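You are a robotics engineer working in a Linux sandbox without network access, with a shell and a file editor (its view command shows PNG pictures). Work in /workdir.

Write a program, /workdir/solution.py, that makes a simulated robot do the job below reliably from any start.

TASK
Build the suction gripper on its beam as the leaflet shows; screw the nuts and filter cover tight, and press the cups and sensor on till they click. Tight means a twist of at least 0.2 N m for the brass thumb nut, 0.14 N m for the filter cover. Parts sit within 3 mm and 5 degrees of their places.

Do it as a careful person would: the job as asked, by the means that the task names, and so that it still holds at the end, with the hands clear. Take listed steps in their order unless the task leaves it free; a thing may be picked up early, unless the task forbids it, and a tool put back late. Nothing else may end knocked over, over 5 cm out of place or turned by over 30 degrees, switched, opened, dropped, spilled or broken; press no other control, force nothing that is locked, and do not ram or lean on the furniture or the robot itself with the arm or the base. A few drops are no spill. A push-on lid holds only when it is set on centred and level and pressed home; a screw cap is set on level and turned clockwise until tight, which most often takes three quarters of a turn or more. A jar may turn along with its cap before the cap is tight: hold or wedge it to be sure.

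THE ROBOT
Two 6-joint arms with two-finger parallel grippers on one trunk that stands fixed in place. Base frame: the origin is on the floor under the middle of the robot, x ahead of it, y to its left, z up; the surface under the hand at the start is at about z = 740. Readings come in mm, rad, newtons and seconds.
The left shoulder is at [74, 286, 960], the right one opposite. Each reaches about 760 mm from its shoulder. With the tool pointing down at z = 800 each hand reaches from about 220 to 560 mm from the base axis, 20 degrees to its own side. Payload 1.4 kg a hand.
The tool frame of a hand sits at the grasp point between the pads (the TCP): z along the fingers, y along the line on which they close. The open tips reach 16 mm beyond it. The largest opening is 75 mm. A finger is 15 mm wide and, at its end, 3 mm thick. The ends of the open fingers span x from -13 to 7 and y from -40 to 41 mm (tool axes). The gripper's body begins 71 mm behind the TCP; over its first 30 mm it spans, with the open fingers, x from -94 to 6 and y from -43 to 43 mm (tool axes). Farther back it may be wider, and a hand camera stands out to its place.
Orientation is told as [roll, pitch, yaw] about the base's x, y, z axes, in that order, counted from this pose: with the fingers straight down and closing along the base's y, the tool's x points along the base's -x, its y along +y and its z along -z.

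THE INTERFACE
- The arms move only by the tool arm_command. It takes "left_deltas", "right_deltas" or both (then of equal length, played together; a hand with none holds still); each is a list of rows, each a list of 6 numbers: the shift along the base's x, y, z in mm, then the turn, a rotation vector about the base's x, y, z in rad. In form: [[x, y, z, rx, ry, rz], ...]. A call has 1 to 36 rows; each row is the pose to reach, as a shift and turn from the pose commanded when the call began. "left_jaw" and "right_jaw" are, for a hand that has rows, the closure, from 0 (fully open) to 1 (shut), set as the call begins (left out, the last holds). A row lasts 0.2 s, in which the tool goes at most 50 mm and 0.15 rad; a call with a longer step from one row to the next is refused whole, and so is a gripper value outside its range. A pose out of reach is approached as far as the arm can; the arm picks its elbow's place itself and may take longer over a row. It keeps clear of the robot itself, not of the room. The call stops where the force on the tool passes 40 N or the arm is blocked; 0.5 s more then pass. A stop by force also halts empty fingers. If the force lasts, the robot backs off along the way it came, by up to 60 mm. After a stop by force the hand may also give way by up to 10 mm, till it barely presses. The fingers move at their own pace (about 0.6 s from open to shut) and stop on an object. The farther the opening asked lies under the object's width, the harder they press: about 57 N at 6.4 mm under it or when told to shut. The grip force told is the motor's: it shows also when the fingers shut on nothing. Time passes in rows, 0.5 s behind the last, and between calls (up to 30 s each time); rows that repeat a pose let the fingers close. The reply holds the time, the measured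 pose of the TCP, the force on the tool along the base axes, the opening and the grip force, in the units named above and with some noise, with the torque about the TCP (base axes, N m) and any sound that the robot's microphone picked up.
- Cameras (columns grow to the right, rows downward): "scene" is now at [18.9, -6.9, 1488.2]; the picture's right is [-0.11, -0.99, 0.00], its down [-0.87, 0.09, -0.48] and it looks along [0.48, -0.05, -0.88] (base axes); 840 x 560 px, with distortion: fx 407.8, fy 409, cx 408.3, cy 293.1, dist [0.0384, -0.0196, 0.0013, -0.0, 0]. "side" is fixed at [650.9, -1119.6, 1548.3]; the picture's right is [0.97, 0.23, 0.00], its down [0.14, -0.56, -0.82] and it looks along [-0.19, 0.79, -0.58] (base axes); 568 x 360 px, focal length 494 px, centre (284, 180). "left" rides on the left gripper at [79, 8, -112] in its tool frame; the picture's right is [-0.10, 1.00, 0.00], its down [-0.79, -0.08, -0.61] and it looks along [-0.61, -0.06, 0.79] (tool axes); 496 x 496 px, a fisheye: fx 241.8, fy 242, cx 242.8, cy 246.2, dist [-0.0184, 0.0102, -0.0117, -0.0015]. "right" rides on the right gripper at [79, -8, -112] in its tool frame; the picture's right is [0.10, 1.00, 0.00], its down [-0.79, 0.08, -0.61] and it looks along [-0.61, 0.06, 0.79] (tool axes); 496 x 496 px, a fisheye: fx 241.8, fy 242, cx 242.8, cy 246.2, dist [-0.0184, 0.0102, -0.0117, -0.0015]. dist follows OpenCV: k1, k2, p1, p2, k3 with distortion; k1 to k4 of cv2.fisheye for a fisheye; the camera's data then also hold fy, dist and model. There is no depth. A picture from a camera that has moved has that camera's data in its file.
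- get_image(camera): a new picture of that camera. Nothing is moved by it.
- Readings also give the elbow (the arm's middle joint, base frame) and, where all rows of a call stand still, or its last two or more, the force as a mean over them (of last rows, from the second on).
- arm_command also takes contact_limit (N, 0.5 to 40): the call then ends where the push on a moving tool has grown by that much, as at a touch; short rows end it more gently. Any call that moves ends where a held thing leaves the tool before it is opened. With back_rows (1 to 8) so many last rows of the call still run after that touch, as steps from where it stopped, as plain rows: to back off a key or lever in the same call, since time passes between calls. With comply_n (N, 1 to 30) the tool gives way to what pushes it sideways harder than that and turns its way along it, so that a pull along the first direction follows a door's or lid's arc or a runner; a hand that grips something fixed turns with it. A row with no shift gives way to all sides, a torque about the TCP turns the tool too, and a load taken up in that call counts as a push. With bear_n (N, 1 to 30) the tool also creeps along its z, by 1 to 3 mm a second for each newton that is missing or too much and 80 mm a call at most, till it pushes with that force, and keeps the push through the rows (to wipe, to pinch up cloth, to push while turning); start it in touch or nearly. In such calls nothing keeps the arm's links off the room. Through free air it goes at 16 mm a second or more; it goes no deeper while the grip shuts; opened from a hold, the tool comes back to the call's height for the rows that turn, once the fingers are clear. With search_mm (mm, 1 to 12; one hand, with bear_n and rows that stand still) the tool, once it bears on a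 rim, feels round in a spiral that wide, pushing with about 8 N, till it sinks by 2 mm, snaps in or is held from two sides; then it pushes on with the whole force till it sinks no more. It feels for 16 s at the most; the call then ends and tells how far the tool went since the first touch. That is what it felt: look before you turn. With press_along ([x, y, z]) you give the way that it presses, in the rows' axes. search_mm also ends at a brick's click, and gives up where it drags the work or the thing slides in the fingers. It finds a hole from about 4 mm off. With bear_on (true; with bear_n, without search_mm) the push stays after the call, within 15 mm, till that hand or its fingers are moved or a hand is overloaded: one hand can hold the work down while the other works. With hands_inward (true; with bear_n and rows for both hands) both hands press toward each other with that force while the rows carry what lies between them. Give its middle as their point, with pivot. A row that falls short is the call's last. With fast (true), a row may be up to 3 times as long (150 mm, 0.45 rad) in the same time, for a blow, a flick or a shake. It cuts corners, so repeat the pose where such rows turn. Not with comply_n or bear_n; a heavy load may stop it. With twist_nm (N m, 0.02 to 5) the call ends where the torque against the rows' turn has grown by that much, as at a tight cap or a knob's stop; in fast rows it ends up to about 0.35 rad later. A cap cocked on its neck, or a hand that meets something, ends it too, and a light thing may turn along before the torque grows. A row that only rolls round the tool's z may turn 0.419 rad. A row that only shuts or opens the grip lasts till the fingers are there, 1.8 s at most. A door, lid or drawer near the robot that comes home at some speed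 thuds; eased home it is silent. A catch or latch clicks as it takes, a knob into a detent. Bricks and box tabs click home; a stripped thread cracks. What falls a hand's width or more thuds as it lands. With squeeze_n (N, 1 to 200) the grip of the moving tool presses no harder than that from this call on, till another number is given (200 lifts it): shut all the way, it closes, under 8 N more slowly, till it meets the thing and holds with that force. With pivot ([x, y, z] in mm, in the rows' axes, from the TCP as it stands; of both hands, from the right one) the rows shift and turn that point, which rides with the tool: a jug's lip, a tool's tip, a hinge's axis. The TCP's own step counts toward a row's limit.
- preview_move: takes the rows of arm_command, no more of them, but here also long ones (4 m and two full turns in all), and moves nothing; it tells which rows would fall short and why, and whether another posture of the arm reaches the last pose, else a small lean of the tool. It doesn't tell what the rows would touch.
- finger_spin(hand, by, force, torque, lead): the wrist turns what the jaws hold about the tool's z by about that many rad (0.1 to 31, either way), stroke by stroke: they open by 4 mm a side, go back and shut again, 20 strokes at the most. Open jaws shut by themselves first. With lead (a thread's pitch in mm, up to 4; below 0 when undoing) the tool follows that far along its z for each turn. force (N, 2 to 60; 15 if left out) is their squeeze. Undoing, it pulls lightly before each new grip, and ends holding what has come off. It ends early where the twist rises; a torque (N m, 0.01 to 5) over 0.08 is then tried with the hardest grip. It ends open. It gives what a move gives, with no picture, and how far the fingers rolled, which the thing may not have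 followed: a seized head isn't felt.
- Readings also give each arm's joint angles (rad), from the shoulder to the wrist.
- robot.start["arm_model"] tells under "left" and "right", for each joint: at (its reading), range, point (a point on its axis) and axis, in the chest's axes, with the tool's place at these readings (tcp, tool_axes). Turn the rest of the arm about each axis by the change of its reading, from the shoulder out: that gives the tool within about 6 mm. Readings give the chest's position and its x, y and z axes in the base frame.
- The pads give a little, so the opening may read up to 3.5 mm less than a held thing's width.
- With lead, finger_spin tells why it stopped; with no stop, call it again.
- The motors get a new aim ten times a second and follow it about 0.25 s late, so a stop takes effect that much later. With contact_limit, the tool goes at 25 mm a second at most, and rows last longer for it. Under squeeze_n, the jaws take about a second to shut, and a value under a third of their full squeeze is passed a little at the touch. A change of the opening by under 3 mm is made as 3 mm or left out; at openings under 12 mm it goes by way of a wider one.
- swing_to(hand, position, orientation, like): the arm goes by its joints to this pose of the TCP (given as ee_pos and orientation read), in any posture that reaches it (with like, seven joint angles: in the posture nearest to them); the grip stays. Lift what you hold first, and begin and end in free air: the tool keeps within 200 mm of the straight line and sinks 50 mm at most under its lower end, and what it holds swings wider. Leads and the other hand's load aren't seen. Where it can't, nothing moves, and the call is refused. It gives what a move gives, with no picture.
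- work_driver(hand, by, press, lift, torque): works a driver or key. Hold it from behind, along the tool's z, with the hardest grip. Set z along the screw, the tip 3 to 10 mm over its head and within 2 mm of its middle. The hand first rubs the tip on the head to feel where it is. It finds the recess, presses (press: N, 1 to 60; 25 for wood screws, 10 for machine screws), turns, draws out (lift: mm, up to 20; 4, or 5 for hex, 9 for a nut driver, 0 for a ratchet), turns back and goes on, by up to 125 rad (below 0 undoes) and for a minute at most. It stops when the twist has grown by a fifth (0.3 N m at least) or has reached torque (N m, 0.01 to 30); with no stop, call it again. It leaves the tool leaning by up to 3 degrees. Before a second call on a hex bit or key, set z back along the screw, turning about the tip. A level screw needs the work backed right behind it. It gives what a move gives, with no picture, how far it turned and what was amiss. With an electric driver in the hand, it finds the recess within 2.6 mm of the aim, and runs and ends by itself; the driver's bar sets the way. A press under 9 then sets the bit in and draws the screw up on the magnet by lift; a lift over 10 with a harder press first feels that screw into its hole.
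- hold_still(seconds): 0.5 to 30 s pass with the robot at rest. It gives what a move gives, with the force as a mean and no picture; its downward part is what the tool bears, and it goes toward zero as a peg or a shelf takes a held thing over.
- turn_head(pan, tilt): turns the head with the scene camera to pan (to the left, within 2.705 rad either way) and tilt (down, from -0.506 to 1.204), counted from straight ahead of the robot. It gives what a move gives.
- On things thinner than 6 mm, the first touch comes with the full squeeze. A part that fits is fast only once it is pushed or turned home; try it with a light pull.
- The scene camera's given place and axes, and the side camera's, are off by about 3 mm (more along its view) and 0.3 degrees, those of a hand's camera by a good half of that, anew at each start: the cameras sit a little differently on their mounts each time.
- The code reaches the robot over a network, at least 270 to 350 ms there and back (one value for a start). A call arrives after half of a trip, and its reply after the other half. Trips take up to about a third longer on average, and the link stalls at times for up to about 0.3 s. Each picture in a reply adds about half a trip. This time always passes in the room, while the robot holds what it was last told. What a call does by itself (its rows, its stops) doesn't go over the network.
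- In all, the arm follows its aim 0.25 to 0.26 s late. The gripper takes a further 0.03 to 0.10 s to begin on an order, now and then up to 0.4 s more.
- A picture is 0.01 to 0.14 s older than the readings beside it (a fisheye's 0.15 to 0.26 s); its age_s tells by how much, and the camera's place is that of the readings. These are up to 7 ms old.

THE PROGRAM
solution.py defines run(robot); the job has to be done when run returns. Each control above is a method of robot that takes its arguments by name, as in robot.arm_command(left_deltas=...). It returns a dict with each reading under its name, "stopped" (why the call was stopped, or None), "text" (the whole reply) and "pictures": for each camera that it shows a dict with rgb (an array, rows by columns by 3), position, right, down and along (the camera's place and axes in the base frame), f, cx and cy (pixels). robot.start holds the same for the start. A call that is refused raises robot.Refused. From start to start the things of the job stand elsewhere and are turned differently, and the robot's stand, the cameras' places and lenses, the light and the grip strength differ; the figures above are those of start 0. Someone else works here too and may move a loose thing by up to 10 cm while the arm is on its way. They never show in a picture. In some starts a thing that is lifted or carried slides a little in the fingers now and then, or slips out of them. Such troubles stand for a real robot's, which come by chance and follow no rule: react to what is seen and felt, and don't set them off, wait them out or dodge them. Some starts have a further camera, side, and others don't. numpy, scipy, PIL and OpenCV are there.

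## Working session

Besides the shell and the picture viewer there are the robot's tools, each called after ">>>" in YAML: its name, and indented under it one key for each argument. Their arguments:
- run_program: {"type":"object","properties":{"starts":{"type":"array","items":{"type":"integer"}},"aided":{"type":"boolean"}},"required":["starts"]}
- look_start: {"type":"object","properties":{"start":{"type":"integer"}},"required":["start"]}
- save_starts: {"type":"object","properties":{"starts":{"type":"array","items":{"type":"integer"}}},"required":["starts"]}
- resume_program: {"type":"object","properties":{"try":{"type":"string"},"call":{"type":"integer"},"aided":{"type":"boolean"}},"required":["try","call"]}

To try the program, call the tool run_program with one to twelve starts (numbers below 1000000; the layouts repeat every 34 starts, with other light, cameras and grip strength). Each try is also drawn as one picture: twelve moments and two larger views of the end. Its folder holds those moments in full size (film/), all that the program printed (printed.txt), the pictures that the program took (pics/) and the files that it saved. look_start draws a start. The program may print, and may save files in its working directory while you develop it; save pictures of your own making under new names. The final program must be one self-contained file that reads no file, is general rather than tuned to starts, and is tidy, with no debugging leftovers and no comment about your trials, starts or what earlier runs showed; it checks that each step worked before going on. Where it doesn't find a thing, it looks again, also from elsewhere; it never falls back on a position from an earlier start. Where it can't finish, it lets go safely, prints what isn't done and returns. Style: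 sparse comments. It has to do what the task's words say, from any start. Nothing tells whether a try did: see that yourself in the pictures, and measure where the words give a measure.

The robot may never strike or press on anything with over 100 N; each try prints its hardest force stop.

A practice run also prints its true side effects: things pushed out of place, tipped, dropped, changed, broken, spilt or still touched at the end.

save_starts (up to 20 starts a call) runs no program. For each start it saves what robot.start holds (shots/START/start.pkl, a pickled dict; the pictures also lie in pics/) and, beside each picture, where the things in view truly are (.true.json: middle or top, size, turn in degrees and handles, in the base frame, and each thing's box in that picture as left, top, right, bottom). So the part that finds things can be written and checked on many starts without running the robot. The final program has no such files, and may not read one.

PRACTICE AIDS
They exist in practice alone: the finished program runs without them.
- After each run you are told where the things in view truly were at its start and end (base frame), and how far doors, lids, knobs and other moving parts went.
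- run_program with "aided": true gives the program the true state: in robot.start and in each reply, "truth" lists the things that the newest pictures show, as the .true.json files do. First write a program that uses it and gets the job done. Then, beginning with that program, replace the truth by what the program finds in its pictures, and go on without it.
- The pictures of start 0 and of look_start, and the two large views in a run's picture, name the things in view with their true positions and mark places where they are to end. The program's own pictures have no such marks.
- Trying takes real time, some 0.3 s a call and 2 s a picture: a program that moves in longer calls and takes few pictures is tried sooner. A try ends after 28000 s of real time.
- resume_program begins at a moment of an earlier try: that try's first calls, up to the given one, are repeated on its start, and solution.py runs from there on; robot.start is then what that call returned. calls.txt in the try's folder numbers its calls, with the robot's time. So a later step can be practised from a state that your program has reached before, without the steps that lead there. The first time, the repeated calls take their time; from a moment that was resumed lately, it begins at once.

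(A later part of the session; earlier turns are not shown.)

```bash
cd /workdir; df -h . | tail -1; wc -l src/*; cat src/60_job.py
```

```text
/dev/vda        252G   24G   58G  30% /
   190 src/00_geom.py
   415 src/10_vision.py
   116 src/20_models.py
   430 src/30_arm.py
   298 src/40_world.py
   370 src/50_plan.py
   792 src/60_job.py
  2611 total


# ---------------------------------------------------------------- the job

SQUEEZE = {"cross arm": 200, "nut": 30, "cup": 200, "filter": 15, "cover": 25, "sensor": 45}
CUP_HOLD = 20.5     # opening that holds a cup without closing its bore
# Height over the seat on top of the pin, the drop that tells it has entered, and the push, turns and draw to feel with.
Feel = namedtuple("Feel", "rise drop force angles draw")
FEEL = {
    "cross arm": Feel(STUD_TOP - BEAM_TOP, 5.0, 3, (0.2, -0.2, 0.1, 0), 2.5),
    "nut": Feel(12.5, 3.0, 3, (0.2, -0.15, 0.2, 0), 3.5),
    "cup": Feel(NIPPLE_TOP - NIPPLE_FOOT, 2.6, 0, (), 0),
    "filter": Feel(FILTER_PIN - FILTER_SEAT, 2.5, 3, (0.15, -0.15, 0), 2.0),
    "cover": Feel(FILTER_SEAT - COVER_SEAT, -1.5, 3, (0.2, -0.2, 0), 1.0),
    "sensor": Feel(SENSOR_PIN - BEAM_TOP, 3.0, 3, (0.07, -0.07, 0.04, 0), 2.0),
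}
LOOSE_HEIGHT = {"cross arm": 2, "nut": 9, "cup": 6.5, "filter": 2.5, "cover": 9, "sensor": 4.5}   # when just set on
TIGHT = {"nut": 0.2, "cover": 0.14}


class Search:
    """Where a hole may lie from where it is seen, along and across the hand's heading; each miss narrows it."""

    STEP = 0.125
    OFFSETS = np.stack(np.meshgrid(np.arange(-5, 5.1, STEP), np.arange(-3, 3.1, STEP), indexing="ij"), -1)

    def __init__(self, middle, spread, reach):
        self.odds, self.reach = (1 + norm((self.OFFSETS - middle) / spread, axis=-1)**2 / 4)**-3, reach

    def aim(self):
        return self.OFFSETS[lowest_index(-gaussian_filter(self.odds, 0.7 * np.array(self.reach) / self.STEP))]

    def miss(self, offset, side):
        """Notes a miss, and on which side along the heading the hole was felt to be, if on any."""
        self.odds *= 1 - 0.8 * np.exp(-norm((self.OFFSETS - offset) / self.reach, axis=-1)**4)
        self.odds *= 1 + 0.85 * side * np.tanh((self.OFFSETS[..., 0] - offset[0]) / 0.5 - side)


class Job:
    def __init__(self, robot):
        self.robot, self.arms, self.world = robot, [Arm(robot, name) for name in SIDE], None
        self.unparked, self.active = list(self.arms), None
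        self.held = self.hold = self.hold_doubt = self.range_doubt = self.handle = None
        self.bias, self.sought, self.last_seen, self.attempt = {}, 0, None, None

    # ---- moving

    def park(self, arm):
        target = tool_pose(PARK * [1, -SIDE[arm.name], 1], 0, 0.1)
        if self.world is None:
            arm.glide(target)
        else:
            self.fly(arm, target)
        self.unparked.remove(arm)

    def travel(self, arm, target, opening=None):
        for other in [other for other in self.unparked if other is not arm]:
            self.park(other)
        self.unparked, self.active = [arm], arm
        self.fly(arm, target, opening)

    def approach(self, arm, point, heading, lean):
        """Notes what is being tried, so that another way is preferred if it fails."""
        self.attempt = arm, (point, heading, lean)

    def fly(self, arm, target, opening=None):
        """Lifts the hand, swings it over whatever lies between and lowers it to the target."""
        start, centre, relief = arm.tool, shoulder(arm.name), Relief(self.world)
        cloud = hand_cloud(arm.name, round(max(arm.opening, opening or 0)))
        if self.held:
            cloud = np.vstack([cloud, apply(self.hold, self.held.shape.edges(UP)[0])])
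        a, b = (bearing(T[:3, 3] - centre) for T in (start, target))
        A, B, step = turned(start, -a, centre), turned(target, -b, centre), gap(start, target)
        turn = yaw_of(B) - yaw_of(A)
        shares = np.linspace(0, 1, int(max(norm(step[:3]) / 25, norm(step[3:]) / 0.1, abs(turn) / 0.1)) + 2)
        path = np.array([self.reachable(arm, turned(blend(A, B, t, turn), a + t * (b - a), centre), cloud) for t in shares])
        need = maximum_filter1d(path[:, 2, 3] + 16 - relief.headroom(path, cloud), 5)
        need = np.minimum(np.maximum.accumulate(need), np.maximum.accumulate(need[::-1])[::-1])
        path = [self.reachable(arm, raised(T, max(z - T[2, 3], 0)), cloud) for T, z in zip(path, need)]
        if path[0][2, 3] > start[2, 3] + 8:
            arm.glide(raised(start, min(25, path[0][2, 3] - start[2, 3])), path[0], speed=110, free=False)
        if path[-1][2, 3] > target[2, 3] + 8:
            arm.glide(*path[1:], opening=opening)
            arm.glide(target, speed=110)
        else:
            arm.glide(*path[1:-1], target, opening=opening)

    def reachable(self, arm, T, cloud):
        """The pose, moved off the wall and toward or from the shoulder as far as it has to be."""
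        T = shifted(T, [0, min(self.world.wall - 12 - apply(T, cloud)[:, 1].max(), 0), 0])
        way = unit((T[:3, 3] - shoulder(arm.name)) * [1, 1, 0])
        shifts = np.arange(0, 150, 3).repeat(2) * np.tile([-1, 1], 50)
        poses = shifted(np.tile(T, (len(shifts), 1, 1)), np.outer(shifts, way))
        return poses[np.minimum(arm.slack(poses), 0.12).argmax()]

    def rise(self, arm, height):
        cloud, start = hand_cloud(arm.name, round(arm.opening)), arm.tool
        arm.glide(raised(start, height / 2), self.reachable(arm, raised(start, height), cloud), speed=60, free=False)
        if height > 15 and arm.tool[2, 3] < start[2, 3] + 0.35 * height:
            raise Trouble(f"the {arm.name} hand is held down")

    # ---- looking

    def follow(self):
        if self.held:
            self.held.T = self.active.tool @ self.hold

    def look(self, arm):
        view = arm.picture()
        view.balance(self.world.beam.p)
        self.follow()
        C0 = view.C
        marks = self.world.marks
        view.score = arm.calibrate(view, marks, self.world.bodies(*marks) + [self.held] * bool(self.held))
        note('look', arm.name, view.score, deg(gap(C0, view.C)))
        self.follow()
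        return view

    def find_beam(self):
        score, beam = find_beam(View(self.robot.start["pictures"]["scene"]))
        for pan in (0.0, -0.3, 0.3):
            if score > 0.45:
                break
            for arm in list(self.unparked):
                self.park(arm)
            self.robot.turn_head(pan=pan, tilt=1.0)
            score, beam = find_beam(View(self.robot.get_image(camera="scene")["pictures"]["scene"]))
        note('beam', score, beam and beam.p)
        if score < 0.35:
            raise Trouble("the beam was not found")
        return beam

    def survey(self, shift=0.0):
        """Pictures of the whole table from both hands."""
        views, beam = [], self.world.beam.p
        for arm in sorted(self.arms, key=lambda arm: arm not in self.unparked):
            side = -SIDE[arm.name]
            stations = [(-150, 170, 960, -0.2, 5), (-190, 310, 940, 0, -8), (-190, 80, 940, -0.3, -8), (-50, 170, 900, -0.9, 25),
                        (-40, 170, 900, 0.6, 25), (10, 310, 920, 0, 12), (0, 90, 910, -0.4, 15)]
            for x, y, z, heading, lean in stations:
                poses = [tool_pose((beam[0] + x, beam[1] + side * y, z), side * (heading + shift), rad(more))
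                         for more in range(lean, 50, 3)]
                self.travel(arm, next((T for T in poses if arm.slack(T) > 0.3), max(poses, key=arm.slack)), 75)
                view = self.look(arm)
                snap('survey', view, [self.world.beam])
                view = view if view.score else self.look(arm)
                if view.score:
                    views.append(view)
        if len(views) < 4:
            raise Trouble("the hands' cameras do not find the beam")
        return views

    def begin(self):
        beam = self.find_beam()
        for arm in self.arms:
            score, seat = arm.seat_camera(View(self.robot.start["pictures"][arm.name]))
            note('seat', arm.name, score)
            arm.seat = seat if score > 0.35 else arm.seat
        if self.arms[0] in self.unparked:
            self.park(self.arms[0])
        self.world = World(beam)
        views = self.survey()
        self.world.map_table(views)
        self.world.search(views)

    def inspect(self, point):
        """Close pictures of a place from three sides."""
        relief, views = Relief(self.world), []
        point = np.r_[point[:2], TABLE + 125]
        tables = [(rate(arm, relief, point, HEADINGS, [75]) + 0.5 * (arm is not self.active), arm) for arm in self.arms]
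        costs, arm = min(tables, key=lambda table: table[0].min())
        while not np.isfinite(costs.min()) and point[0] > 200:
            point = point - [25, 0, 0]
            costs = rate(arm, relief, point, HEADINGS, [75])
        costs = costs + 2 * lean_cost(LEANS + rad(18))
        for _ in range(3):
            i, k = lowest_index(costs)
            if np.isfinite(costs[i, k]):
                self.travel(arm, grasp_pose(point, HEADINGS[i], LEANS[k]), 75)
                views.append(self.look(arm))
                snap('inspect', views[-1], self.world.loose + self.world.fitted, self.world.bodies())
            costs = costs + 10 * np.exp(-(wrap(HEADINGS - HEADINGS[i]) / rad(40))**2)[:, None]
        return views

    def find_missing(self, kind):
        """Looks for lost parts: where one was last seen, then all over the table."""
        def lost():
            return sum(map(self.world.missing, NEEDED))

        def lacking():
            return lost() > self.sought or not any(part.kind == kind for part in self.world.loose)

        if lacking() and self.last_seen is not None:
            self.look_closer(self.inspect(self.last_seen))
        for shift in (0.3, -0.3):
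            if lacking():
                self.world.search(self.survey(shift))
            for spot in self.world.suspects()[:2]:
                if lacking():
                    self.look_closer(self.inspect(spot))
        for part in [part for part in self.world.loose if not part.inspected and (part.score < 0.35 or not part.upright)]:
            views, part.inspected = self.inspect(part.centre), True
            self.world.loose.remove(part)
            if not any(norm(found.centre - part.centre) < 30 for found in self.look_closer(views)):
                self.world.loose += [part] * bool(self.world.missing(part.kind))
        self.sought, self.last_seen = lost(), None

    def look_closer(self, views):
        found = self.world.search(views)
        for part in found:
            part.inspected = True
        return found

    def refit(self, arm, view, part):
        """Fits a loose part anew in a view, or gives it up as lost."""
        S = np.diag([part.doubt, part.doubt, 0.1] + [1e-4 if part.upright else 0.03] * 2
                    + [1e-4 if part.upright and part.kind in ROUND else 0.03 * part.doubt])**2
        S[:3, :3] += arm.doubt_at(view, part.centre)
        others = self.world.around(part)
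        fit = view.fit([part], others, S, (6, 4, 3, 2, 2), part.centre)
        S[:2, :2] += 25 * np.eye(2)
        for shift in [0 * UP] + [9 * rz(angle)[:, 0] for angle in HEADINGS[::8]]:
            if fit.score < (0.3 if shift.any() else 0.55):
                wide = view.fit([part], others, S, (14, 10, 6, 4, 3, 2, 2), part.centre, np.r_[shift, 0, 0, 0])
                fit = wide if wide.score > fit.score + 0.12 else fit
        note('  refit', part.kind, fit.score, int(fit.count), deg(fit.x), part.centre)
        snap('refit', view, [part.moved(fit.D)], others)
        if self.world.absent(view, part, fit) or (fit.score < 0.2 and fit.count > 40 and not part.inspected):
            self.lose(part)
        if fit.score > 0.25 and fit.count > 15:
            part.T, part.doubt = fit.D @ part.T, min(part.doubt, 0.8)
        if self.turn_over(view, part, fit):
            raise Moved(f"the {part.kind} lies the other way up")

    def turn_over(self, view, part, fit):
        """Takes a part to lie end for end if that suits the view far better. Returns whether it does."""
        if part.kind == "sensor" and fit.score > 0.25 and seam(view, part) < -0.04:
            part.T = part.flipped.T
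            return True
        if fit.score > 0.5 or part.kind in ("cross arm", "filter", "sensor"):
            return False
        other = part.flipped
        spread = [2, 2, 1.5] + [0.02 if part.upright else 0.1] * 3
        flip = view.fit([other], self.world.around(part), spread, (6, 4, 3, 2, 2), other.centre)
        note('  flipped?', flip.score, int(flip.count))
        if flip.score < max(fit.score + 0.2, 0.5) or flip.count < 40:
            return False
        part.T = flip.D @ other.T
        return True

    def lose(self, part):
        self.world.loose.remove(part)
        self.last_seen = part.centre
        raise Moved(f"the {part.kind} is not where it was")

    def sight(self, arm, seat=None):
        """Measures how the held part sits in the fingers, and where a cup's pin is. Returns the view."""
        view, part = self.look(arm), self.held
        others, R, across = self.world.around(part), np.kron(np.eye(2), arm.tool[:3, :3]), arm.tool[:3, 1]
        slips = np.array([np.r_[0.7 * UP, 0, 0, 0], np.r_[0.3 * across, 0, 0, 0], np.r_[0, 0, 0, 0.012 * across]])
        S = R @ self.hold_doubt @ R.T + slips.T @ slips + np.diag([0.08] * 3 + [0.003] * 3)**2
        # A cup's size in the picture tells its range poorly, and shows it too far when seen from the side.
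        ray = np.r_[unit(part.centre - view.eye), 0, 0, 0] * (part.kind == "cup")
        blur, too_far = self.range_doubt**2 * np.outer(ray, ray), ray * np.interp(-ray[2], [0.36, 0.54, 0.7], [3.3, 2.2, 0.3])
        seen = [Body(IN_HAND[part.kind], part.T)]
        fit = view.fit(seen, others, S + blur, (5, 3, 3, 2), part.centre)
        note('  held', part.kind, fit.score, int(fit.count), deg(fit.x), arm.opening, 'range', ray @ (fit.x - too_far), ray[2])
        if fit.score < (0.72 if part.kind == "cup" else 0.55):
            wide = S + np.diag([1.5] * 3 + [0.02] * 3)**2 + (slips.T * [20, 1, 200]) @ slips
            starts = [np.r_[0, 0, dz, turn * across] for dz in (0, -4, 4) for turn in (0, -0.15, 0.15)]
            slid = max((view.fit(seen, others, wide + blur, (10, 7, 5, 3, 3, 2), part.centre, x) for x in starts),
                       key=lambda f: f.score)
            note('  slid?', slid.score, int(slid.count), deg(slid.x))
            if slid.score > max(fit.score + 0.12, 0.45) and slid.score * slid.count > fit.score * fit.count:
                fit, S = slid, wide
        snap('held', view, [part.moved(fit.D)], others)
        if self.world.absent(view, part, fit):
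            self.held, self.last_seen = None, part.centre if arm.slip is None else arm.slip
            raise Moved(f"the {part.kind} is not in the fingers")
        if fit.score > 0.25:
            W = np.linalg.inv(S + blur)
            part.T = twist(S @ W @ (fit.x - too_far), part.centre) @ part.T
            S = S - S @ (W - W @ np.linalg.solve(fit.info + W, W)) @ S
< truncated lines 294-497 >
..._heading), arm.opening, true_of(self.held))
            return stand[2] < height and norm(stand[:2] / (6.0, 3.2)) < 1 and tilt < 0.12

        if abs(heading_and_lean(self.goal(move, 0))[1] - move.end_lean) > rad(14):
            raise Moved(f"the {kind} has turned in the fingers")
        start = offset + [feel.draw / 2 + 0.5, 0]
        arm.glide(self.goal(move, feel.rise + 3.2, start), speed=40)
        for again in (True, False):
            arm.settle(self.goal(move, feel.rise + 1.8, start), (0.6, 0.35, 0.8, 0.02), self.hold[:3, 3], 5)
            if again:
                self.sight(arm)
        over = self.standing(move)
        note('hover', offset, over, np.degrees(self.held.T[:3, 2] @ rz(move.end_heading))[:2], true_of(self.held))
        arm.twirl(self.goal(move, feel.rise, start), self.foot, 2.3, feel.force, feel.angles, feel.draw)
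        note('read', self.standing(move))
        if not sunk(feel.rise - feel.drop):
            tried = (over + self.standing(move))[:2] / 2
            self.rise(arm, max(feel.rise + 4 - self.standing(move)[2], 4))
            return (offset + tried) / 2, 0
        if kind in ("cross arm", "filter", "sensor"):
            self.lower(move)
            if not sunk(LOOSE_HEIGHT[kind] + 1):
                raise Trouble(f"the {kind} does not go down its pin")
        return None

    def lower(self, move):
        """Pushes the held part down its pin, and works it to and fro where it catches."""
        arm, kind = move.hold.arm, move.seat.kind
        if kind == "cross arm":
            arm.push([self.goal(move, 9)], self.foot, 4)
        for sway, forces in ((0, (4, 7)), (3, (4, 7)), (5, (7, 12))):
            if sway:
                height, ways = self.standing(move)[2] + 1, np.array([(1, 0), (-1, 0), (0, 0), (0, 0.6), (0, -0.6), (0, 0)])
                arm.push([self.goal(move, height, sway * way) for way in ways], self.foot, 2)
            for force in forces:
                arm.push([self.goal(move, 0)], self.foot, force)
                note('push', sway, self.standing(move), arm.force @ rz(move.end_heading))
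            if self.standing(move)[2] < LOOSE_HEIGHT[kind]:
                return

    def insert(self, move):
        """Feels the held part onto its pin and lets it go there."""
        arm, seat, kind = move.hold.arm, move.seat, move.seat.kind
        seat.T, snaps, clear = seat.home, arm.snaps, 29 if kind == "cover" else FEEL[kind].rise
        self.approach(arm, seat.p, move.end_heading, move.end_lean)
        self.travel(arm, self.goal(move, clear + 14))
        self.check_base(self.sight(arm, seat), seat)
        if kind in ("cover", "cup"):
            arm.glide(self.goal(move, clear + 4.5, (0.8, 0)), speed=40)
            self.sight(arm, seat)
        if kind == "cover":
            arm.settle(self.goal(move, clear + 3), (0.8, 0.8, 1.5, 0.02), self.hold[:3, 3])
        bias = self.bias.setdefault((arm.name, kind), np.array([0.2, 0]))
        offset = self.bias.get((arm.name, seat), bias)
        search = Search(offset, (1.0, 0.35), (1.0, 0.45)) if kind == "cup" else Search(offset, (2.0, 0.8), (2.0, 1.3))
        for _ in range(14 if kind == "cup" else 10):
            missed = self.tap(move, offset) if kind == "cup" else self.twirl(move, offset)
            if missed is None:
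                break
            search.miss(*missed)
            offset = search.aim()
            self.bias[arm.name, seat] = (bias + offset) / 2 + [0.3 * missed[1], 0]
        else:
            raise Trouble(f"the {kind} does not find its pin")
        bias += 0.3 * (offset - bias)
        clicked = kind == "sensor" and (arm.snaps > snaps or arm.snap_down(self.foot, rz(move.end_heading)[:, 0]))
        self.release(arm, self.handle.width + 12)
        seat.T, seat.filled = raised(seat.home, {"nut": 6, "cover": 6, "cup": 1.5, "sensor": 1.5 * (not clicked)}.get(kind, 0)), True
        self.rise(arm, 32)
        height = self.measure(arm, seat)
        if height is None or height > LOOSE_HEIGHT[kind] or tilt_of(seat.T) > (0.06 if kind == "cross arm" else 0.2):
            self.examine(seat)
        if clicked or kind in ("cross arm", "filter"):
            seat.T, seat.fast = seat.home, True

    def check_base(self, view, seat):
        """Makes sure that what a nut or the cover is to hold down is still there."""
        for base in self.world.fitted if seat.kind in TIGHT else ():
            if norm(base.p[:2] - seat.p[:2]) < 5:
                fit = view.fit([base], self.world.around(base) + [self.held], [1, 1, 1, 0.01, 0.01, 0.03], (4, 3, 2))
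                note('  base', base.kind, fit.score, int(fit.count), deg(fit.x))
                if fit.score < 0.2 and fit.count > 40:
                    base.fast = False
                    self.examine(base)
                    base.T, base.fast = base.home, True
                    raise Moved(f"the {base.kind} was in doubt")

    def examine(self, seat):
        """Looks at a doubtful part from all sides, and counts it loose or lost unless it sits on its seat."""
        views, others, tried = self.inspect(seat.p), self.world.around(seat), []
        for height in (0, 4, 8, FEEL[seat.kind].rise):
            part = Part(seat.kind, raised(seat.home, height))
            spread = [1.0, 1.0, 2.0, 0.05, 0.05, 1e-4 if seat.kind in ROUND else 0.04]
            locate(views, part, others, spread, (5, 3, 2))
            tried.append((locate(views, part, others, spread, (3, 2)), part))
        score, part = max(tried, key=lambda t: t[0])
        off = gap(seat.home, part.T)
        note('examine', seat.kind, score, deg(off))
        if score > 0.35 and off[2] < LOOSE_HEIGHT[seat.kind] and norm(off[:2]) < 2.5 and tilt_of(part.T) < 0.22 and seat.tries < 7:
            seat.T = part.T
            return
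        seat.filled, seat.tries, seat.T, self.last_seen = False, 0, seat.home, seat.p
        if score > 0.35:
            part.inspected = True
            self.world.loose.append(part)
        else:
            self.look_closer(views)
        raise Trouble(f"the {seat.kind} does not sit on its seat")

    def screw(self, seat):
        handle = HANDLES[seat.kind][0]
        opening, home = handle.width + 13, seat.home[:3, 3]
        arm, lean, first, last = Planner(self.world, self.arms).sweep(seat, opening)
        sweep, middle, feed = first - last, (first + last) / 2, (1.0 if seat.kind == "nut" else 1.6) / (2 * np.pi)
        note('screw', seat.kind, arm.name, np.degrees([lean, first, last]))

        def at(heading):
            return grasp_pose(home + UP * (height + handle.point[2]), heading, lean)

        def turn(to, opening, wait, force=0.0, **options):
            heading = middle + wrap(yaw_of(arm.tool) - middle)
            reply = arm.stroke(at(heading), home, to - heading, opening, wait, force, **options)
            return reply["stopped"], wrap(yaw_of(arm.tool) - middle) + middle - heading

        def measured():
            arm.grip(opening, 3)
            found = self.measure(arm, seat)
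            if found is None:
                self.rise(arm, 35)
                self.examine(seat)
            return np.clip(seat.p[2] - home[2], 0, 9)

        height, budget = np.clip(seat.p[2] - home[2], 0, 9), 12 * 2 * np.pi
        self.approach(arm, home, middle, lean)
        self.travel(arm, raised(at(first), 35), opening)
        height = measured()
        arm.glide(at(first), speed=50)
        arm.settle(at(first), point=GRIP)
        unseen = 0.0
        while budget > 0:
            stopped, angle = turn(last, 0, 5, 3 * (height > 4.5), squeeze_n=20, twist_nm=0.15)
            note('stroke', np.degrees(angle), (apply(arm.tool, GRIP) - home) @ rz(middle), arm.force, arm.twist_about(home), arm.opening, height)
            budget, unseen, height = budget - sweep, unseen - angle, max(height + feed * angle, 0)
            if stopped or unseen > (2.5 if height > 4.5 else 7):
                arm.relax()
                height, unseen = measured(), 0.0
            if stopped and height > 2.5:
                turn(middle, opening, 1)
                turn(first, 0, 5, squeeze_n=20)
            elif stopped:
                turn(min(middle + rad(25), first), opening, 1)
                arm.settle(at(yaw_of(arm.tool)), (0.7, 0.7, 1, 0.03), GRIP)
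                seat.fast = self.tighten(arm, home, 1.5 * TIGHT[seat.kind] + 0.13 + 0.15 * np.sin(abs(lean)))
                arm.relax()
                if seat.fast:
                    break
            turn(first, opening, 3)
        arm.grip(opening, 3)
        self.rise(arm, 32)
        height = self.measure(arm, seat)
        seat.fast = seat.fast and height is not None and height < 2.5
        if not seat.fast:
            self.examine(seat)
            raise Trouble(f"the {seat.kind} is not tight")
        seat.T = seat.home

    @staticmethod
    def tighten(arm, centre, torque):
        """Turns in small steps with the hardest grip. Returns whether the torque was reached."""
        arm.grip(0, 6, squeeze_n=200)
        start, twists = arm.tool, [0]
        for angle in rad(np.arange(4, 49, 4)):
            reply = arm.send(arm.commands_for([turned(start, -angle, centre)])[0] * 4)
            twists.append(arm.twist_about(centre))
            note('  tighten', np.degrees([angle, yaw_of(arm.tool) - yaw_of(start)]), twists[-1], arm.force, arm.opening)
            if reply["stopped"] or np.mean(twists[-2:]) > torque or twists[-1] > torque + 0.1:
                return not reply["stopped"]
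        return False

    def press(self, seat):
        """Presses a part home with the shut fingers."""
        top = seat.shape.hull[:, 2].max()
        arm, heading, lean = Planner(self.world, self.arms).stance(seat.home[:3, 3] + UP * top, seat)
        note('press', seat.kind, arm.name, np.degrees([heading, lean]))
        ahead, seat.tries = (0.5, -1, 2, -2)[seat.tries % 4], seat.tries + 1

        def above(height):
            point = np.r_[seat.home[:2, 3], seat.p[2] + top + height] + rz(heading)[:, 0] * ahead
            return grasp_pose(point, heading, lean, TIP)

        self.approach(arm, seat.p, heading, lean)
        self.travel(arm, above(18))
        arm.grip(0, 4, squeeze_n=10)
        self.look(arm)
        arm.glide(above(3), speed=40)
        arm.settle(above(2), (0.8, 0.6, 1, 0.03), TIP)
        note('above', (apply(arm.tool, TIP) - seat.home[:3, 3]) @ rz(heading), seat.p[2] - seat.home[2, 3])
        arm.send(arm.dip_commands(apply(arm.tool, TIP), 6))
        note('touch', (apply(arm.tool, TIP) - seat.home[:3, 3]) @ rz(heading))
        outward = unit((seat.p - seat.parent.p) * [1, 1, 0]) if seat.kind == "cup" else rz(heading)[:, 0]
        seat.fast = arm.snap_down(apply(arm.tool, TIP), outward)
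        self.rise(arm, 20)
        arm.grip(50, 3)
        seat.T = seat.home
        height = self.measure(arm, seat)
        note('pressed', seat.fast, height, true_of(seat))
        if not seat.fast or height is None:
            seat.fast = False
            self.examine(seat)
            raise Trouble(f"the {seat.kind} did not click")
        seat.T = seat.home

    # ---- the whole

    def step(self, kind):
        """Does the next thing toward fitting all parts of a kind."""
        for part in [part for part in self.world.loose if part.centre[2] > TABLE + BEAM_TOP]:
            move = Planner(self.world, self.arms).clearing(part)
            if move.part is not None:
                return self.carry_out(move)
        for seat in self.world.fitted:
            if not seat.fast and seat.kind in TIGHT:
                return self.screw(seat)
            if not seat.fast and seat.kind in ("cup", "sensor"):
                return self.press(seat)
        self.find_missing(kind)
        parts = [part for part in self.world.loose if part.kind == kind]
        if not parts:
            raise Trouble(f"no {kind} was found")
        move = Planner(self.world, self.arms).next_move(kind)
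        if move.part is None:
            self.lose(parts[0])
        return self.carry_out(move)

    def carry_out(self, move):
        note('=====', describe(move))
        self.pick(move)
        return self.put(move) if move.seat is None else self.insert(move)

    def recover(self):
        """Lifts the hand clear and sets down what it still holds."""
        arm = self.active
        arm.unsettle(0.08)
        if platform_gap(apply(arm.tool, hand_cloud(arm.name, round(arm.opening)))).min() < 12:
            arm.send([arm.reading_for(shifted(arm.tool, [15, 0, 25]))] * 4)
        arm.relax()
        height = np.clip(900 - arm.tool[2, 3], 2, 30)
        try:
            self.rise(arm, height)
        except Trouble:
            self.last_seen, self.held = arm.tool[:3, 3], None
            arm.grip(min(arm.opening + 12, 75))
            self.rise(arm, height)
        if self.held:
            self.sight(arm)
            move = Planner(self.world, self.arms).unloading(arm, self.held, self.handle)
            if move.part is None:
                raise Trouble(f"no place for the {self.held.kind}")
            note('===== unload', describe(move))
            self.put(move)

    def build(self):
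        self.begin()
        steps, setbacks, shaken = Counter(), Counter(), False
        while shaken or not all(seat.fast for seat in self.world.seats):
            kind = next((seat.kind for seat in self.world.seats if not seat.fast), "sensor")
            steps[kind], self.attempt = steps[kind] + 1, None
            checkpoint(self, shaken)
            if steps[kind] > 50 + 12 * NEEDED[kind] or setbacks[kind] > 12 + 2 * NEEDED[kind]:
                raise Trouble(f"the {kind} takes too many tries")
            try:
                if shaken:
                    self.recover()
                else:
                    self.step(kind)
                shaken = False
            except (Trouble, self.robot.Refused) as trouble:
                note('TROUBLE', repr(trouble))
                setbacks[kind], shaken = setbacks[kind] + 1, True
                if self.attempt and not isinstance(trouble, Moved):
                    self.attempt[0].failures.append(self.attempt[1])

    def withdraw(self):
        """Lets go of anything held, low over the table, and takes the hands away."""
        for _ in range(3):
            try:
                if self.held:
                    self.recover()
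                for arm in list(self.unparked):
                    self.park(arm)
                return
            except (Trouble, self.robot.Refused):
                continue


def run(robot):
    robot = tap(robot)
    job = Job(robot)
    job = restored(job)
    try:
        job.build()
    except (Trouble, robot.Refused) as trouble:
        print("Stopped:", trouble)
    job.withdraw()
    left = [seat.kind for seat in job.world.seats if not seat.fast] if job.world else list(NEEDED)
    print("Not done: " + ", ".join(left) if left else "The suction gripper is built.")
```

```bash
cd /workdir; sed -n 290,500p src/60_job.py
```

```text
            pin_fit = max((view.fit([pin], [part], [1.0] * 3 + [1e-4] * 3, (4, 3, 3), start=np.r_[side * across, 0, 0, 0])
                           for side in (0, -1.5, 1.5)), key=lambda f: f.score)
            note('  pin', pin_fit.score, int(pin_fit.count), pin_fit.x[:3] @ rz(yaw_of(arm.tool)))
            if pin_fit.score > 0.55 and pin_fit.count > 8:
                seat.T = shifted(seat.home, pin_fit.x[:3] - ray * (ray @ pin_fit.x[:3]))
        return view

    def touch(self, arm, error):
        """Corrects the hold from a touch that shows the held part to be so much higher than it was thought."""
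        up = np.r_[arm.tool[2, :3], 0, 0, 0]
        gain = self.hold_doubt @ up / (up @ self.hold_doubt @ up + 0.5**2)
        self.hold = twist(gain * error, apply(self.hold, self.held.shape.centre)) @ self.hold
        self.hold_doubt, self.range_doubt = self.hold_doubt - np.outer(gain, up @ self.hold_doubt), 7.0

    def measure(self, arm, seat):
        """Fits a part that was set on its seat. Returns its height over the seat, or None where it isn't there."""
        view, others = self.look(arm), self.world.around(seat)
        spread = [0.6, 0.6, 3, 0.04, 0.04, 1e-4 if seat.kind in ROUND else 0.03]
        if seat.kind == "cross arm":
            spread[3:5] = 0.02, 0.02
        starts = [np.r_[0, 0, dz, 0, 0, 0] for dz in (0, -3, 3)]
        fit = max((view.fit([seat], others, spread, (5, 3, 2, 2), start=x) for x in starts), key=lambda f: f.score)
        snap('measure', view, [seat.moved(fit.D)], others)
        note('  measure', seat.kind, fit.score, int(fit.count), deg(gap(seat.home, fit.D @ seat.T)))
        if self.world.absent(view, seat, fit) or (fit.score < 0.25 and fit.count > 40):
            return None
        seat.T = fit.D @ seat.T if fit.score > 0.25 else seat.T
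        return seat.p[2] - seat.home[2, 3]

    # ---- handling

    def review(self, arm, part):
        """Looks at a part that the hand is about to touch, and at its neighbours."""
        view = self.look(arm)
        self.refit(arm, view, part)
        for gone in self.world.recheck(view, part.centre, part):
            self.last_seen = gone.centre
            raise Moved("a part nearby has been moved")

    def pick(self, move):
        part, arm, handle = move.part, move.hold.arm, move.hold.handle

        def grasp():
            point, headings = closings(part, handle)
            return grasp_pose(point, headings[abs(wrap(headings - move.heading)).argmin()], move.lean, handle.reach, handle.roll)

        def in_sight(height):
            eye = (raised(grasp(), height) @ arm.mount)[:3, 3]
            return np.mean(cast([part] + self.world.around(part), eye, unit(inner - eye))[2] == 0)

        inner = apply(part.T, part.shape.centre + 0.7 * (part.shape.hull - part.shape.centre))
        heights = [h for h in (45, 65, 85, 105) if h == 45 or arm.slack(raised(grasp(), h)) > 0.06]
        over = max(heights, key=lambda h: min(in_sight(h), 0.75))
        cloud = hand_cloud(arm.name, round(move.hold.opening))
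        self.approach(arm, move.hold.point, move.heading, move.lean)
        self.travel(arm, self.reachable(arm, raised(grasp(), over), cloud), move.hold.opening)
        for height in (13, 0):
            before = part.centre
            self.review(arm, part)
            if norm(part.centre - before) > 4 and Relief(self.world, [part]).clearance(grasp()[None], cloud)[0] < 1.5:
                raise Moved(f"no room for the fingers at the {part.kind}")
            lead = [raised(grasp(), min(over - 5, 40))] if norm(part.centre - before) > 3 and height else []
            arm.glide(*lead, raised(grasp(), height), speed=80 if height else 50)
        if arm.settle(grasp(), (1.0, 1.0, 0.8, 0.02), handle.reach) > 5:
            raise Trouble(f"the hand does not get to the {part.kind}")
        note('at grasp', deg(gap(grasp(), arm.tool)))
        soft = part.kind == "cup"
        arm.grip(CUP_HOLD if soft else 0, 6, squeeze_n=SQUEEZE[part.kind])
        for _ in range(3):
            if soft and abs(arm.opening - CUP_HOLD + 0.2) > 0.45:
                arm.grip(CUP_HOLD + 7)
                arm.grip(CUP_HOLD, 5)
        note('closed', arm.opening, arm.reply[arm.name + '_grip_force'], true_of(part))
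        if arm.reply[arm.name + "_grip_force"] > 25 if soft else not handle.width - 4.5 < arm.opening < handle.width + 3:
            arm.grip(move.hold.opening)
            part.doubt = 4.0
            raise Trouble(f"the fingers did not take the {part.kind}")
        self.world.loose.remove(part)
        self.held, self.handle, self.hold = part, handle, self.squared(part, handle, inv(arm.tool) @ part.T)
        self.hold_doubt, self.range_doubt, arm.slip = np.diag([1.4, 0.8, 1.2, 0.02, 0.025, 0.02])**2, 3.0, None

    @staticmethod
    def squared(part, handle, hold):
        """A part's pose in the tool's axes once the fingers have centred it and turned it square."""
        R, point = hold[:3, :3], apply(hold, handle.point)
        if handle.axis is None:
            R = expm(-np.arcsin(R[1, 2]) * unit(np.cross(R[:, 2], [0, 1, 0]))) @ R
            R = R @ rz(np.arctan2(-R[1, 0], R[1, 1])) if part.kind in ROUND else R
        else:
            across = R[:, handle.axis] * np.sign(R[1, handle.axis])
            R = expm(np.cross(across, [0, 1, 0])) @ R
        return pose(R, point * [1, 0, 1] - R @ handle.point)

    def release(self, arm, opening):
        arm.relax()
        self.follow()
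        self.held = None
        arm.grip(opening, 4)

    def put(self, move):
        arm, part = move.hold.arm, self.held

        def goal(height):
            T = grasp_pose(np.r_[move.spot, TABLE], move.end_heading, move.end_lean, self.handle.reach)
            lowest = min(apply(T @ self.hold, part.shape.hull)[:, 2].min(), apply(T, hand_cloud(arm.name, 30))[:, 2].min() - 1)
            return raised(T, TABLE + height - lowest)

        self.approach(arm, move.spot, move.end_heading, move.end_lean)
        self.travel(arm, goal(20))
        self.sight(arm)
        arm.glide(goal(2.5), speed=50)
        arm.settle(goal(2), (3, 3, 1, 0.05), GRIP, 3)
        arm.send(arm.dip_commands(apply(arm.tool, GRIP), 3))
        note('put', apply(arm.tool @ self.hold, part.shape.hull)[:, 2].min(), arm.force)
        self.release(arm, move.hold.opening)
        R = part.T[:3, :3]
        if part.kind in ROUND and abs(R[2, 2]) < 0.7:
            R = rz(bearing(R[:, 2])) @ ry(rad(84 if part.kind == "cup" else 90))
        else:
            k = abs(R[2]).argmax()
            axis = np.cross(R[:, k] * np.sign(R[2, k]), UP)
            R = expm(unit(axis) * np.arcsin(norm(axis))) @ R
        swing = 0.6 * (R - part.T[:3, :3]) @ part.shape.centre
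        part = self.world.resting(part.kind, R, (part.centre + swing)[:2])
        part.doubt = 3.0
        self.world.loose.append(part)
        self.rise(arm, 40)
        self.refit(arm, self.look(arm), part)
        part.doubt, part.inspected = 2.5, not part.upright

    def goal(self, move, height, offset=(0, 0)):
        """The tool's pose that has the held part over its seat, offset along and across the heading."""
        seat, grip = move.seat, inv(self.hold)
        if seat.kind in ROUND:
            S = pose(rz(move.end_heading - yaw_of(grip)), seat.p)
        else:
            S = min((seat.T @ pose(rz(turn)) for turn in (0, np.pi)), key=lambda S: abs(wrap(yaw_of(S @ grip) - move.end_heading)))
        return shifted(S @ grip, rz(move.end_heading) @ [*offset, height])

    @property
    def foot(self):
        return apply(self.active.tool, self.hold[:3, 3])

    def standing(self, move):
        """The held part's foot from its seat: along the heading, across it and up."""
        return (self.foot - move.seat.p) @ rz(move.end_heading)

    def tap(self, move, offset):
        """Lowers a cup on its pin by the shoulder alone. Returns None if it went on, else what the miss tells."""
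        arm, top = move.hold.arm, FEEL["cup"].rise - 0.4
        slant = arm.slant(self.foot)
        for _ in range(4):
            hover = self.goal(move, top + 4, offset + 4 * slant)
            if abs(heading_and_lean(hover)[1] - move.end_lean) > rad(11):
                raise Moved("the cup has turned in the fingers")
            arm.settle(hover, (0.45, 0.18, 2.0, 0.035), self.hold[:3, 3], 4, slant)
            self.sight(arm, move.seat)
            *over, height = self.standing(move)
            tried = over - slant * (height - top)
            if (abs(tried - offset) < (0.65, 0.27)).all():
                break
        note('hover', offset, tried, self.standing(move), np.degrees(self.held.T[:3, 2] @ rz(move.end_heading))[:2], true_of(self.held))
        heights, axis = [], self.held.T[:3, 2]
        for depth, limit in ((height - top + 5.5, 4.3), (5.0, 5.6)):
            arm.send(arm.dip_commands(self.foot, depth))
            self.sight(arm, move.seat)
            stand, ray = self.standing(move), (self.foot - (arm.tool @ arm.mount)[:3, 3]) @ rz(move.end_heading)
            level = stand[2] - stand[0] * ray[2] / ray[0]      # errors of range cancel in this
            tipped = (self.held.T[:3, 2] - axis) @ rz(move.end_heading)[:, 0]
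            note('TAP', offset, tried, stand, level, np.degrees(self.held.T[:3, 2] @ rz(move.end_heading))[:2], true_of(self.held))
            if level < limit and norm(stand[:2]) < 3:
                return None
            heights.append(stand[2])
            if level > 6.8 and (stand[2] < top + 1.2 or abs(tipped) > rad(3)):
                break
        if -2.5 < stand[2] - top < (4.2 if np.ptp(heights) < 1.2 else 2.5) and (level > 6.5 or abs(stand[0]) > 2):
            self.touch(arm, top - stand[2])
            tried = tried + (self.standing(move) - stand)[:2]
            note('touched', tried)
        self.lift_off(move)
        return tried, -np.sign(tipped) * (abs(tipped) > rad(3))

    def lift_off(self, move):
        arm = move.hold.arm
        for _ in range(3):
            short = FEEL[move.seat.kind].rise + 3 - self.standing(move)[2]
            if short > 1:
                arm.send(arm.dip_commands(self.foot, -short))
        arm.relax()

    def twirl(self, move, offset):
        """Works the held part onto its pin, drawing it across it. Returns None if it went on, else what the miss tells."""
        arm, kind, feel = move.hold.arm, move.seat.kind, FEEL[move.seat.kind]

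        def sunk(height):
            self.sight(arm)
            stand, tilt = self.standing(move), tilt_of(self.held.T)
            note('twirl', kind, stand, np.degrees(tilt), arm.force @ rz(move.end_heading), arm.opening, true_of(self.held))
            return stand[2] < height and norm(stand[:2] / (6.0, 3.2)) < 1 and tilt < 0.12

        if abs(heading_and_lean(self.goal(move, 0))[1] - move.end_lean) > rad(14):
            raise Moved(f"the {kind} has turned in the fingers")
        start = offset + [feel.draw / 2 + 0.5, 0]
        arm.glide(self.goal(move, feel.rise + 3.2, start), speed=40)
        for again in (True, False):
            arm.settle(self.goal(move, feel.rise + 1.8, start), (0.6, 0.35, 0.8, 0.02), self.hold[:3, 3], 5)
            if again:
                self.sight(arm)
        over = self.standing(move)
        note('hover', offset, over, np.degrees(self.held.T[:3, 2] @ rz(move.end_heading))[:2], true_of(self.held))
        arm.twirl(self.goal(move, feel.rise, start), self.foot, 2.3, feel.force, feel.angles, feel.draw)
```

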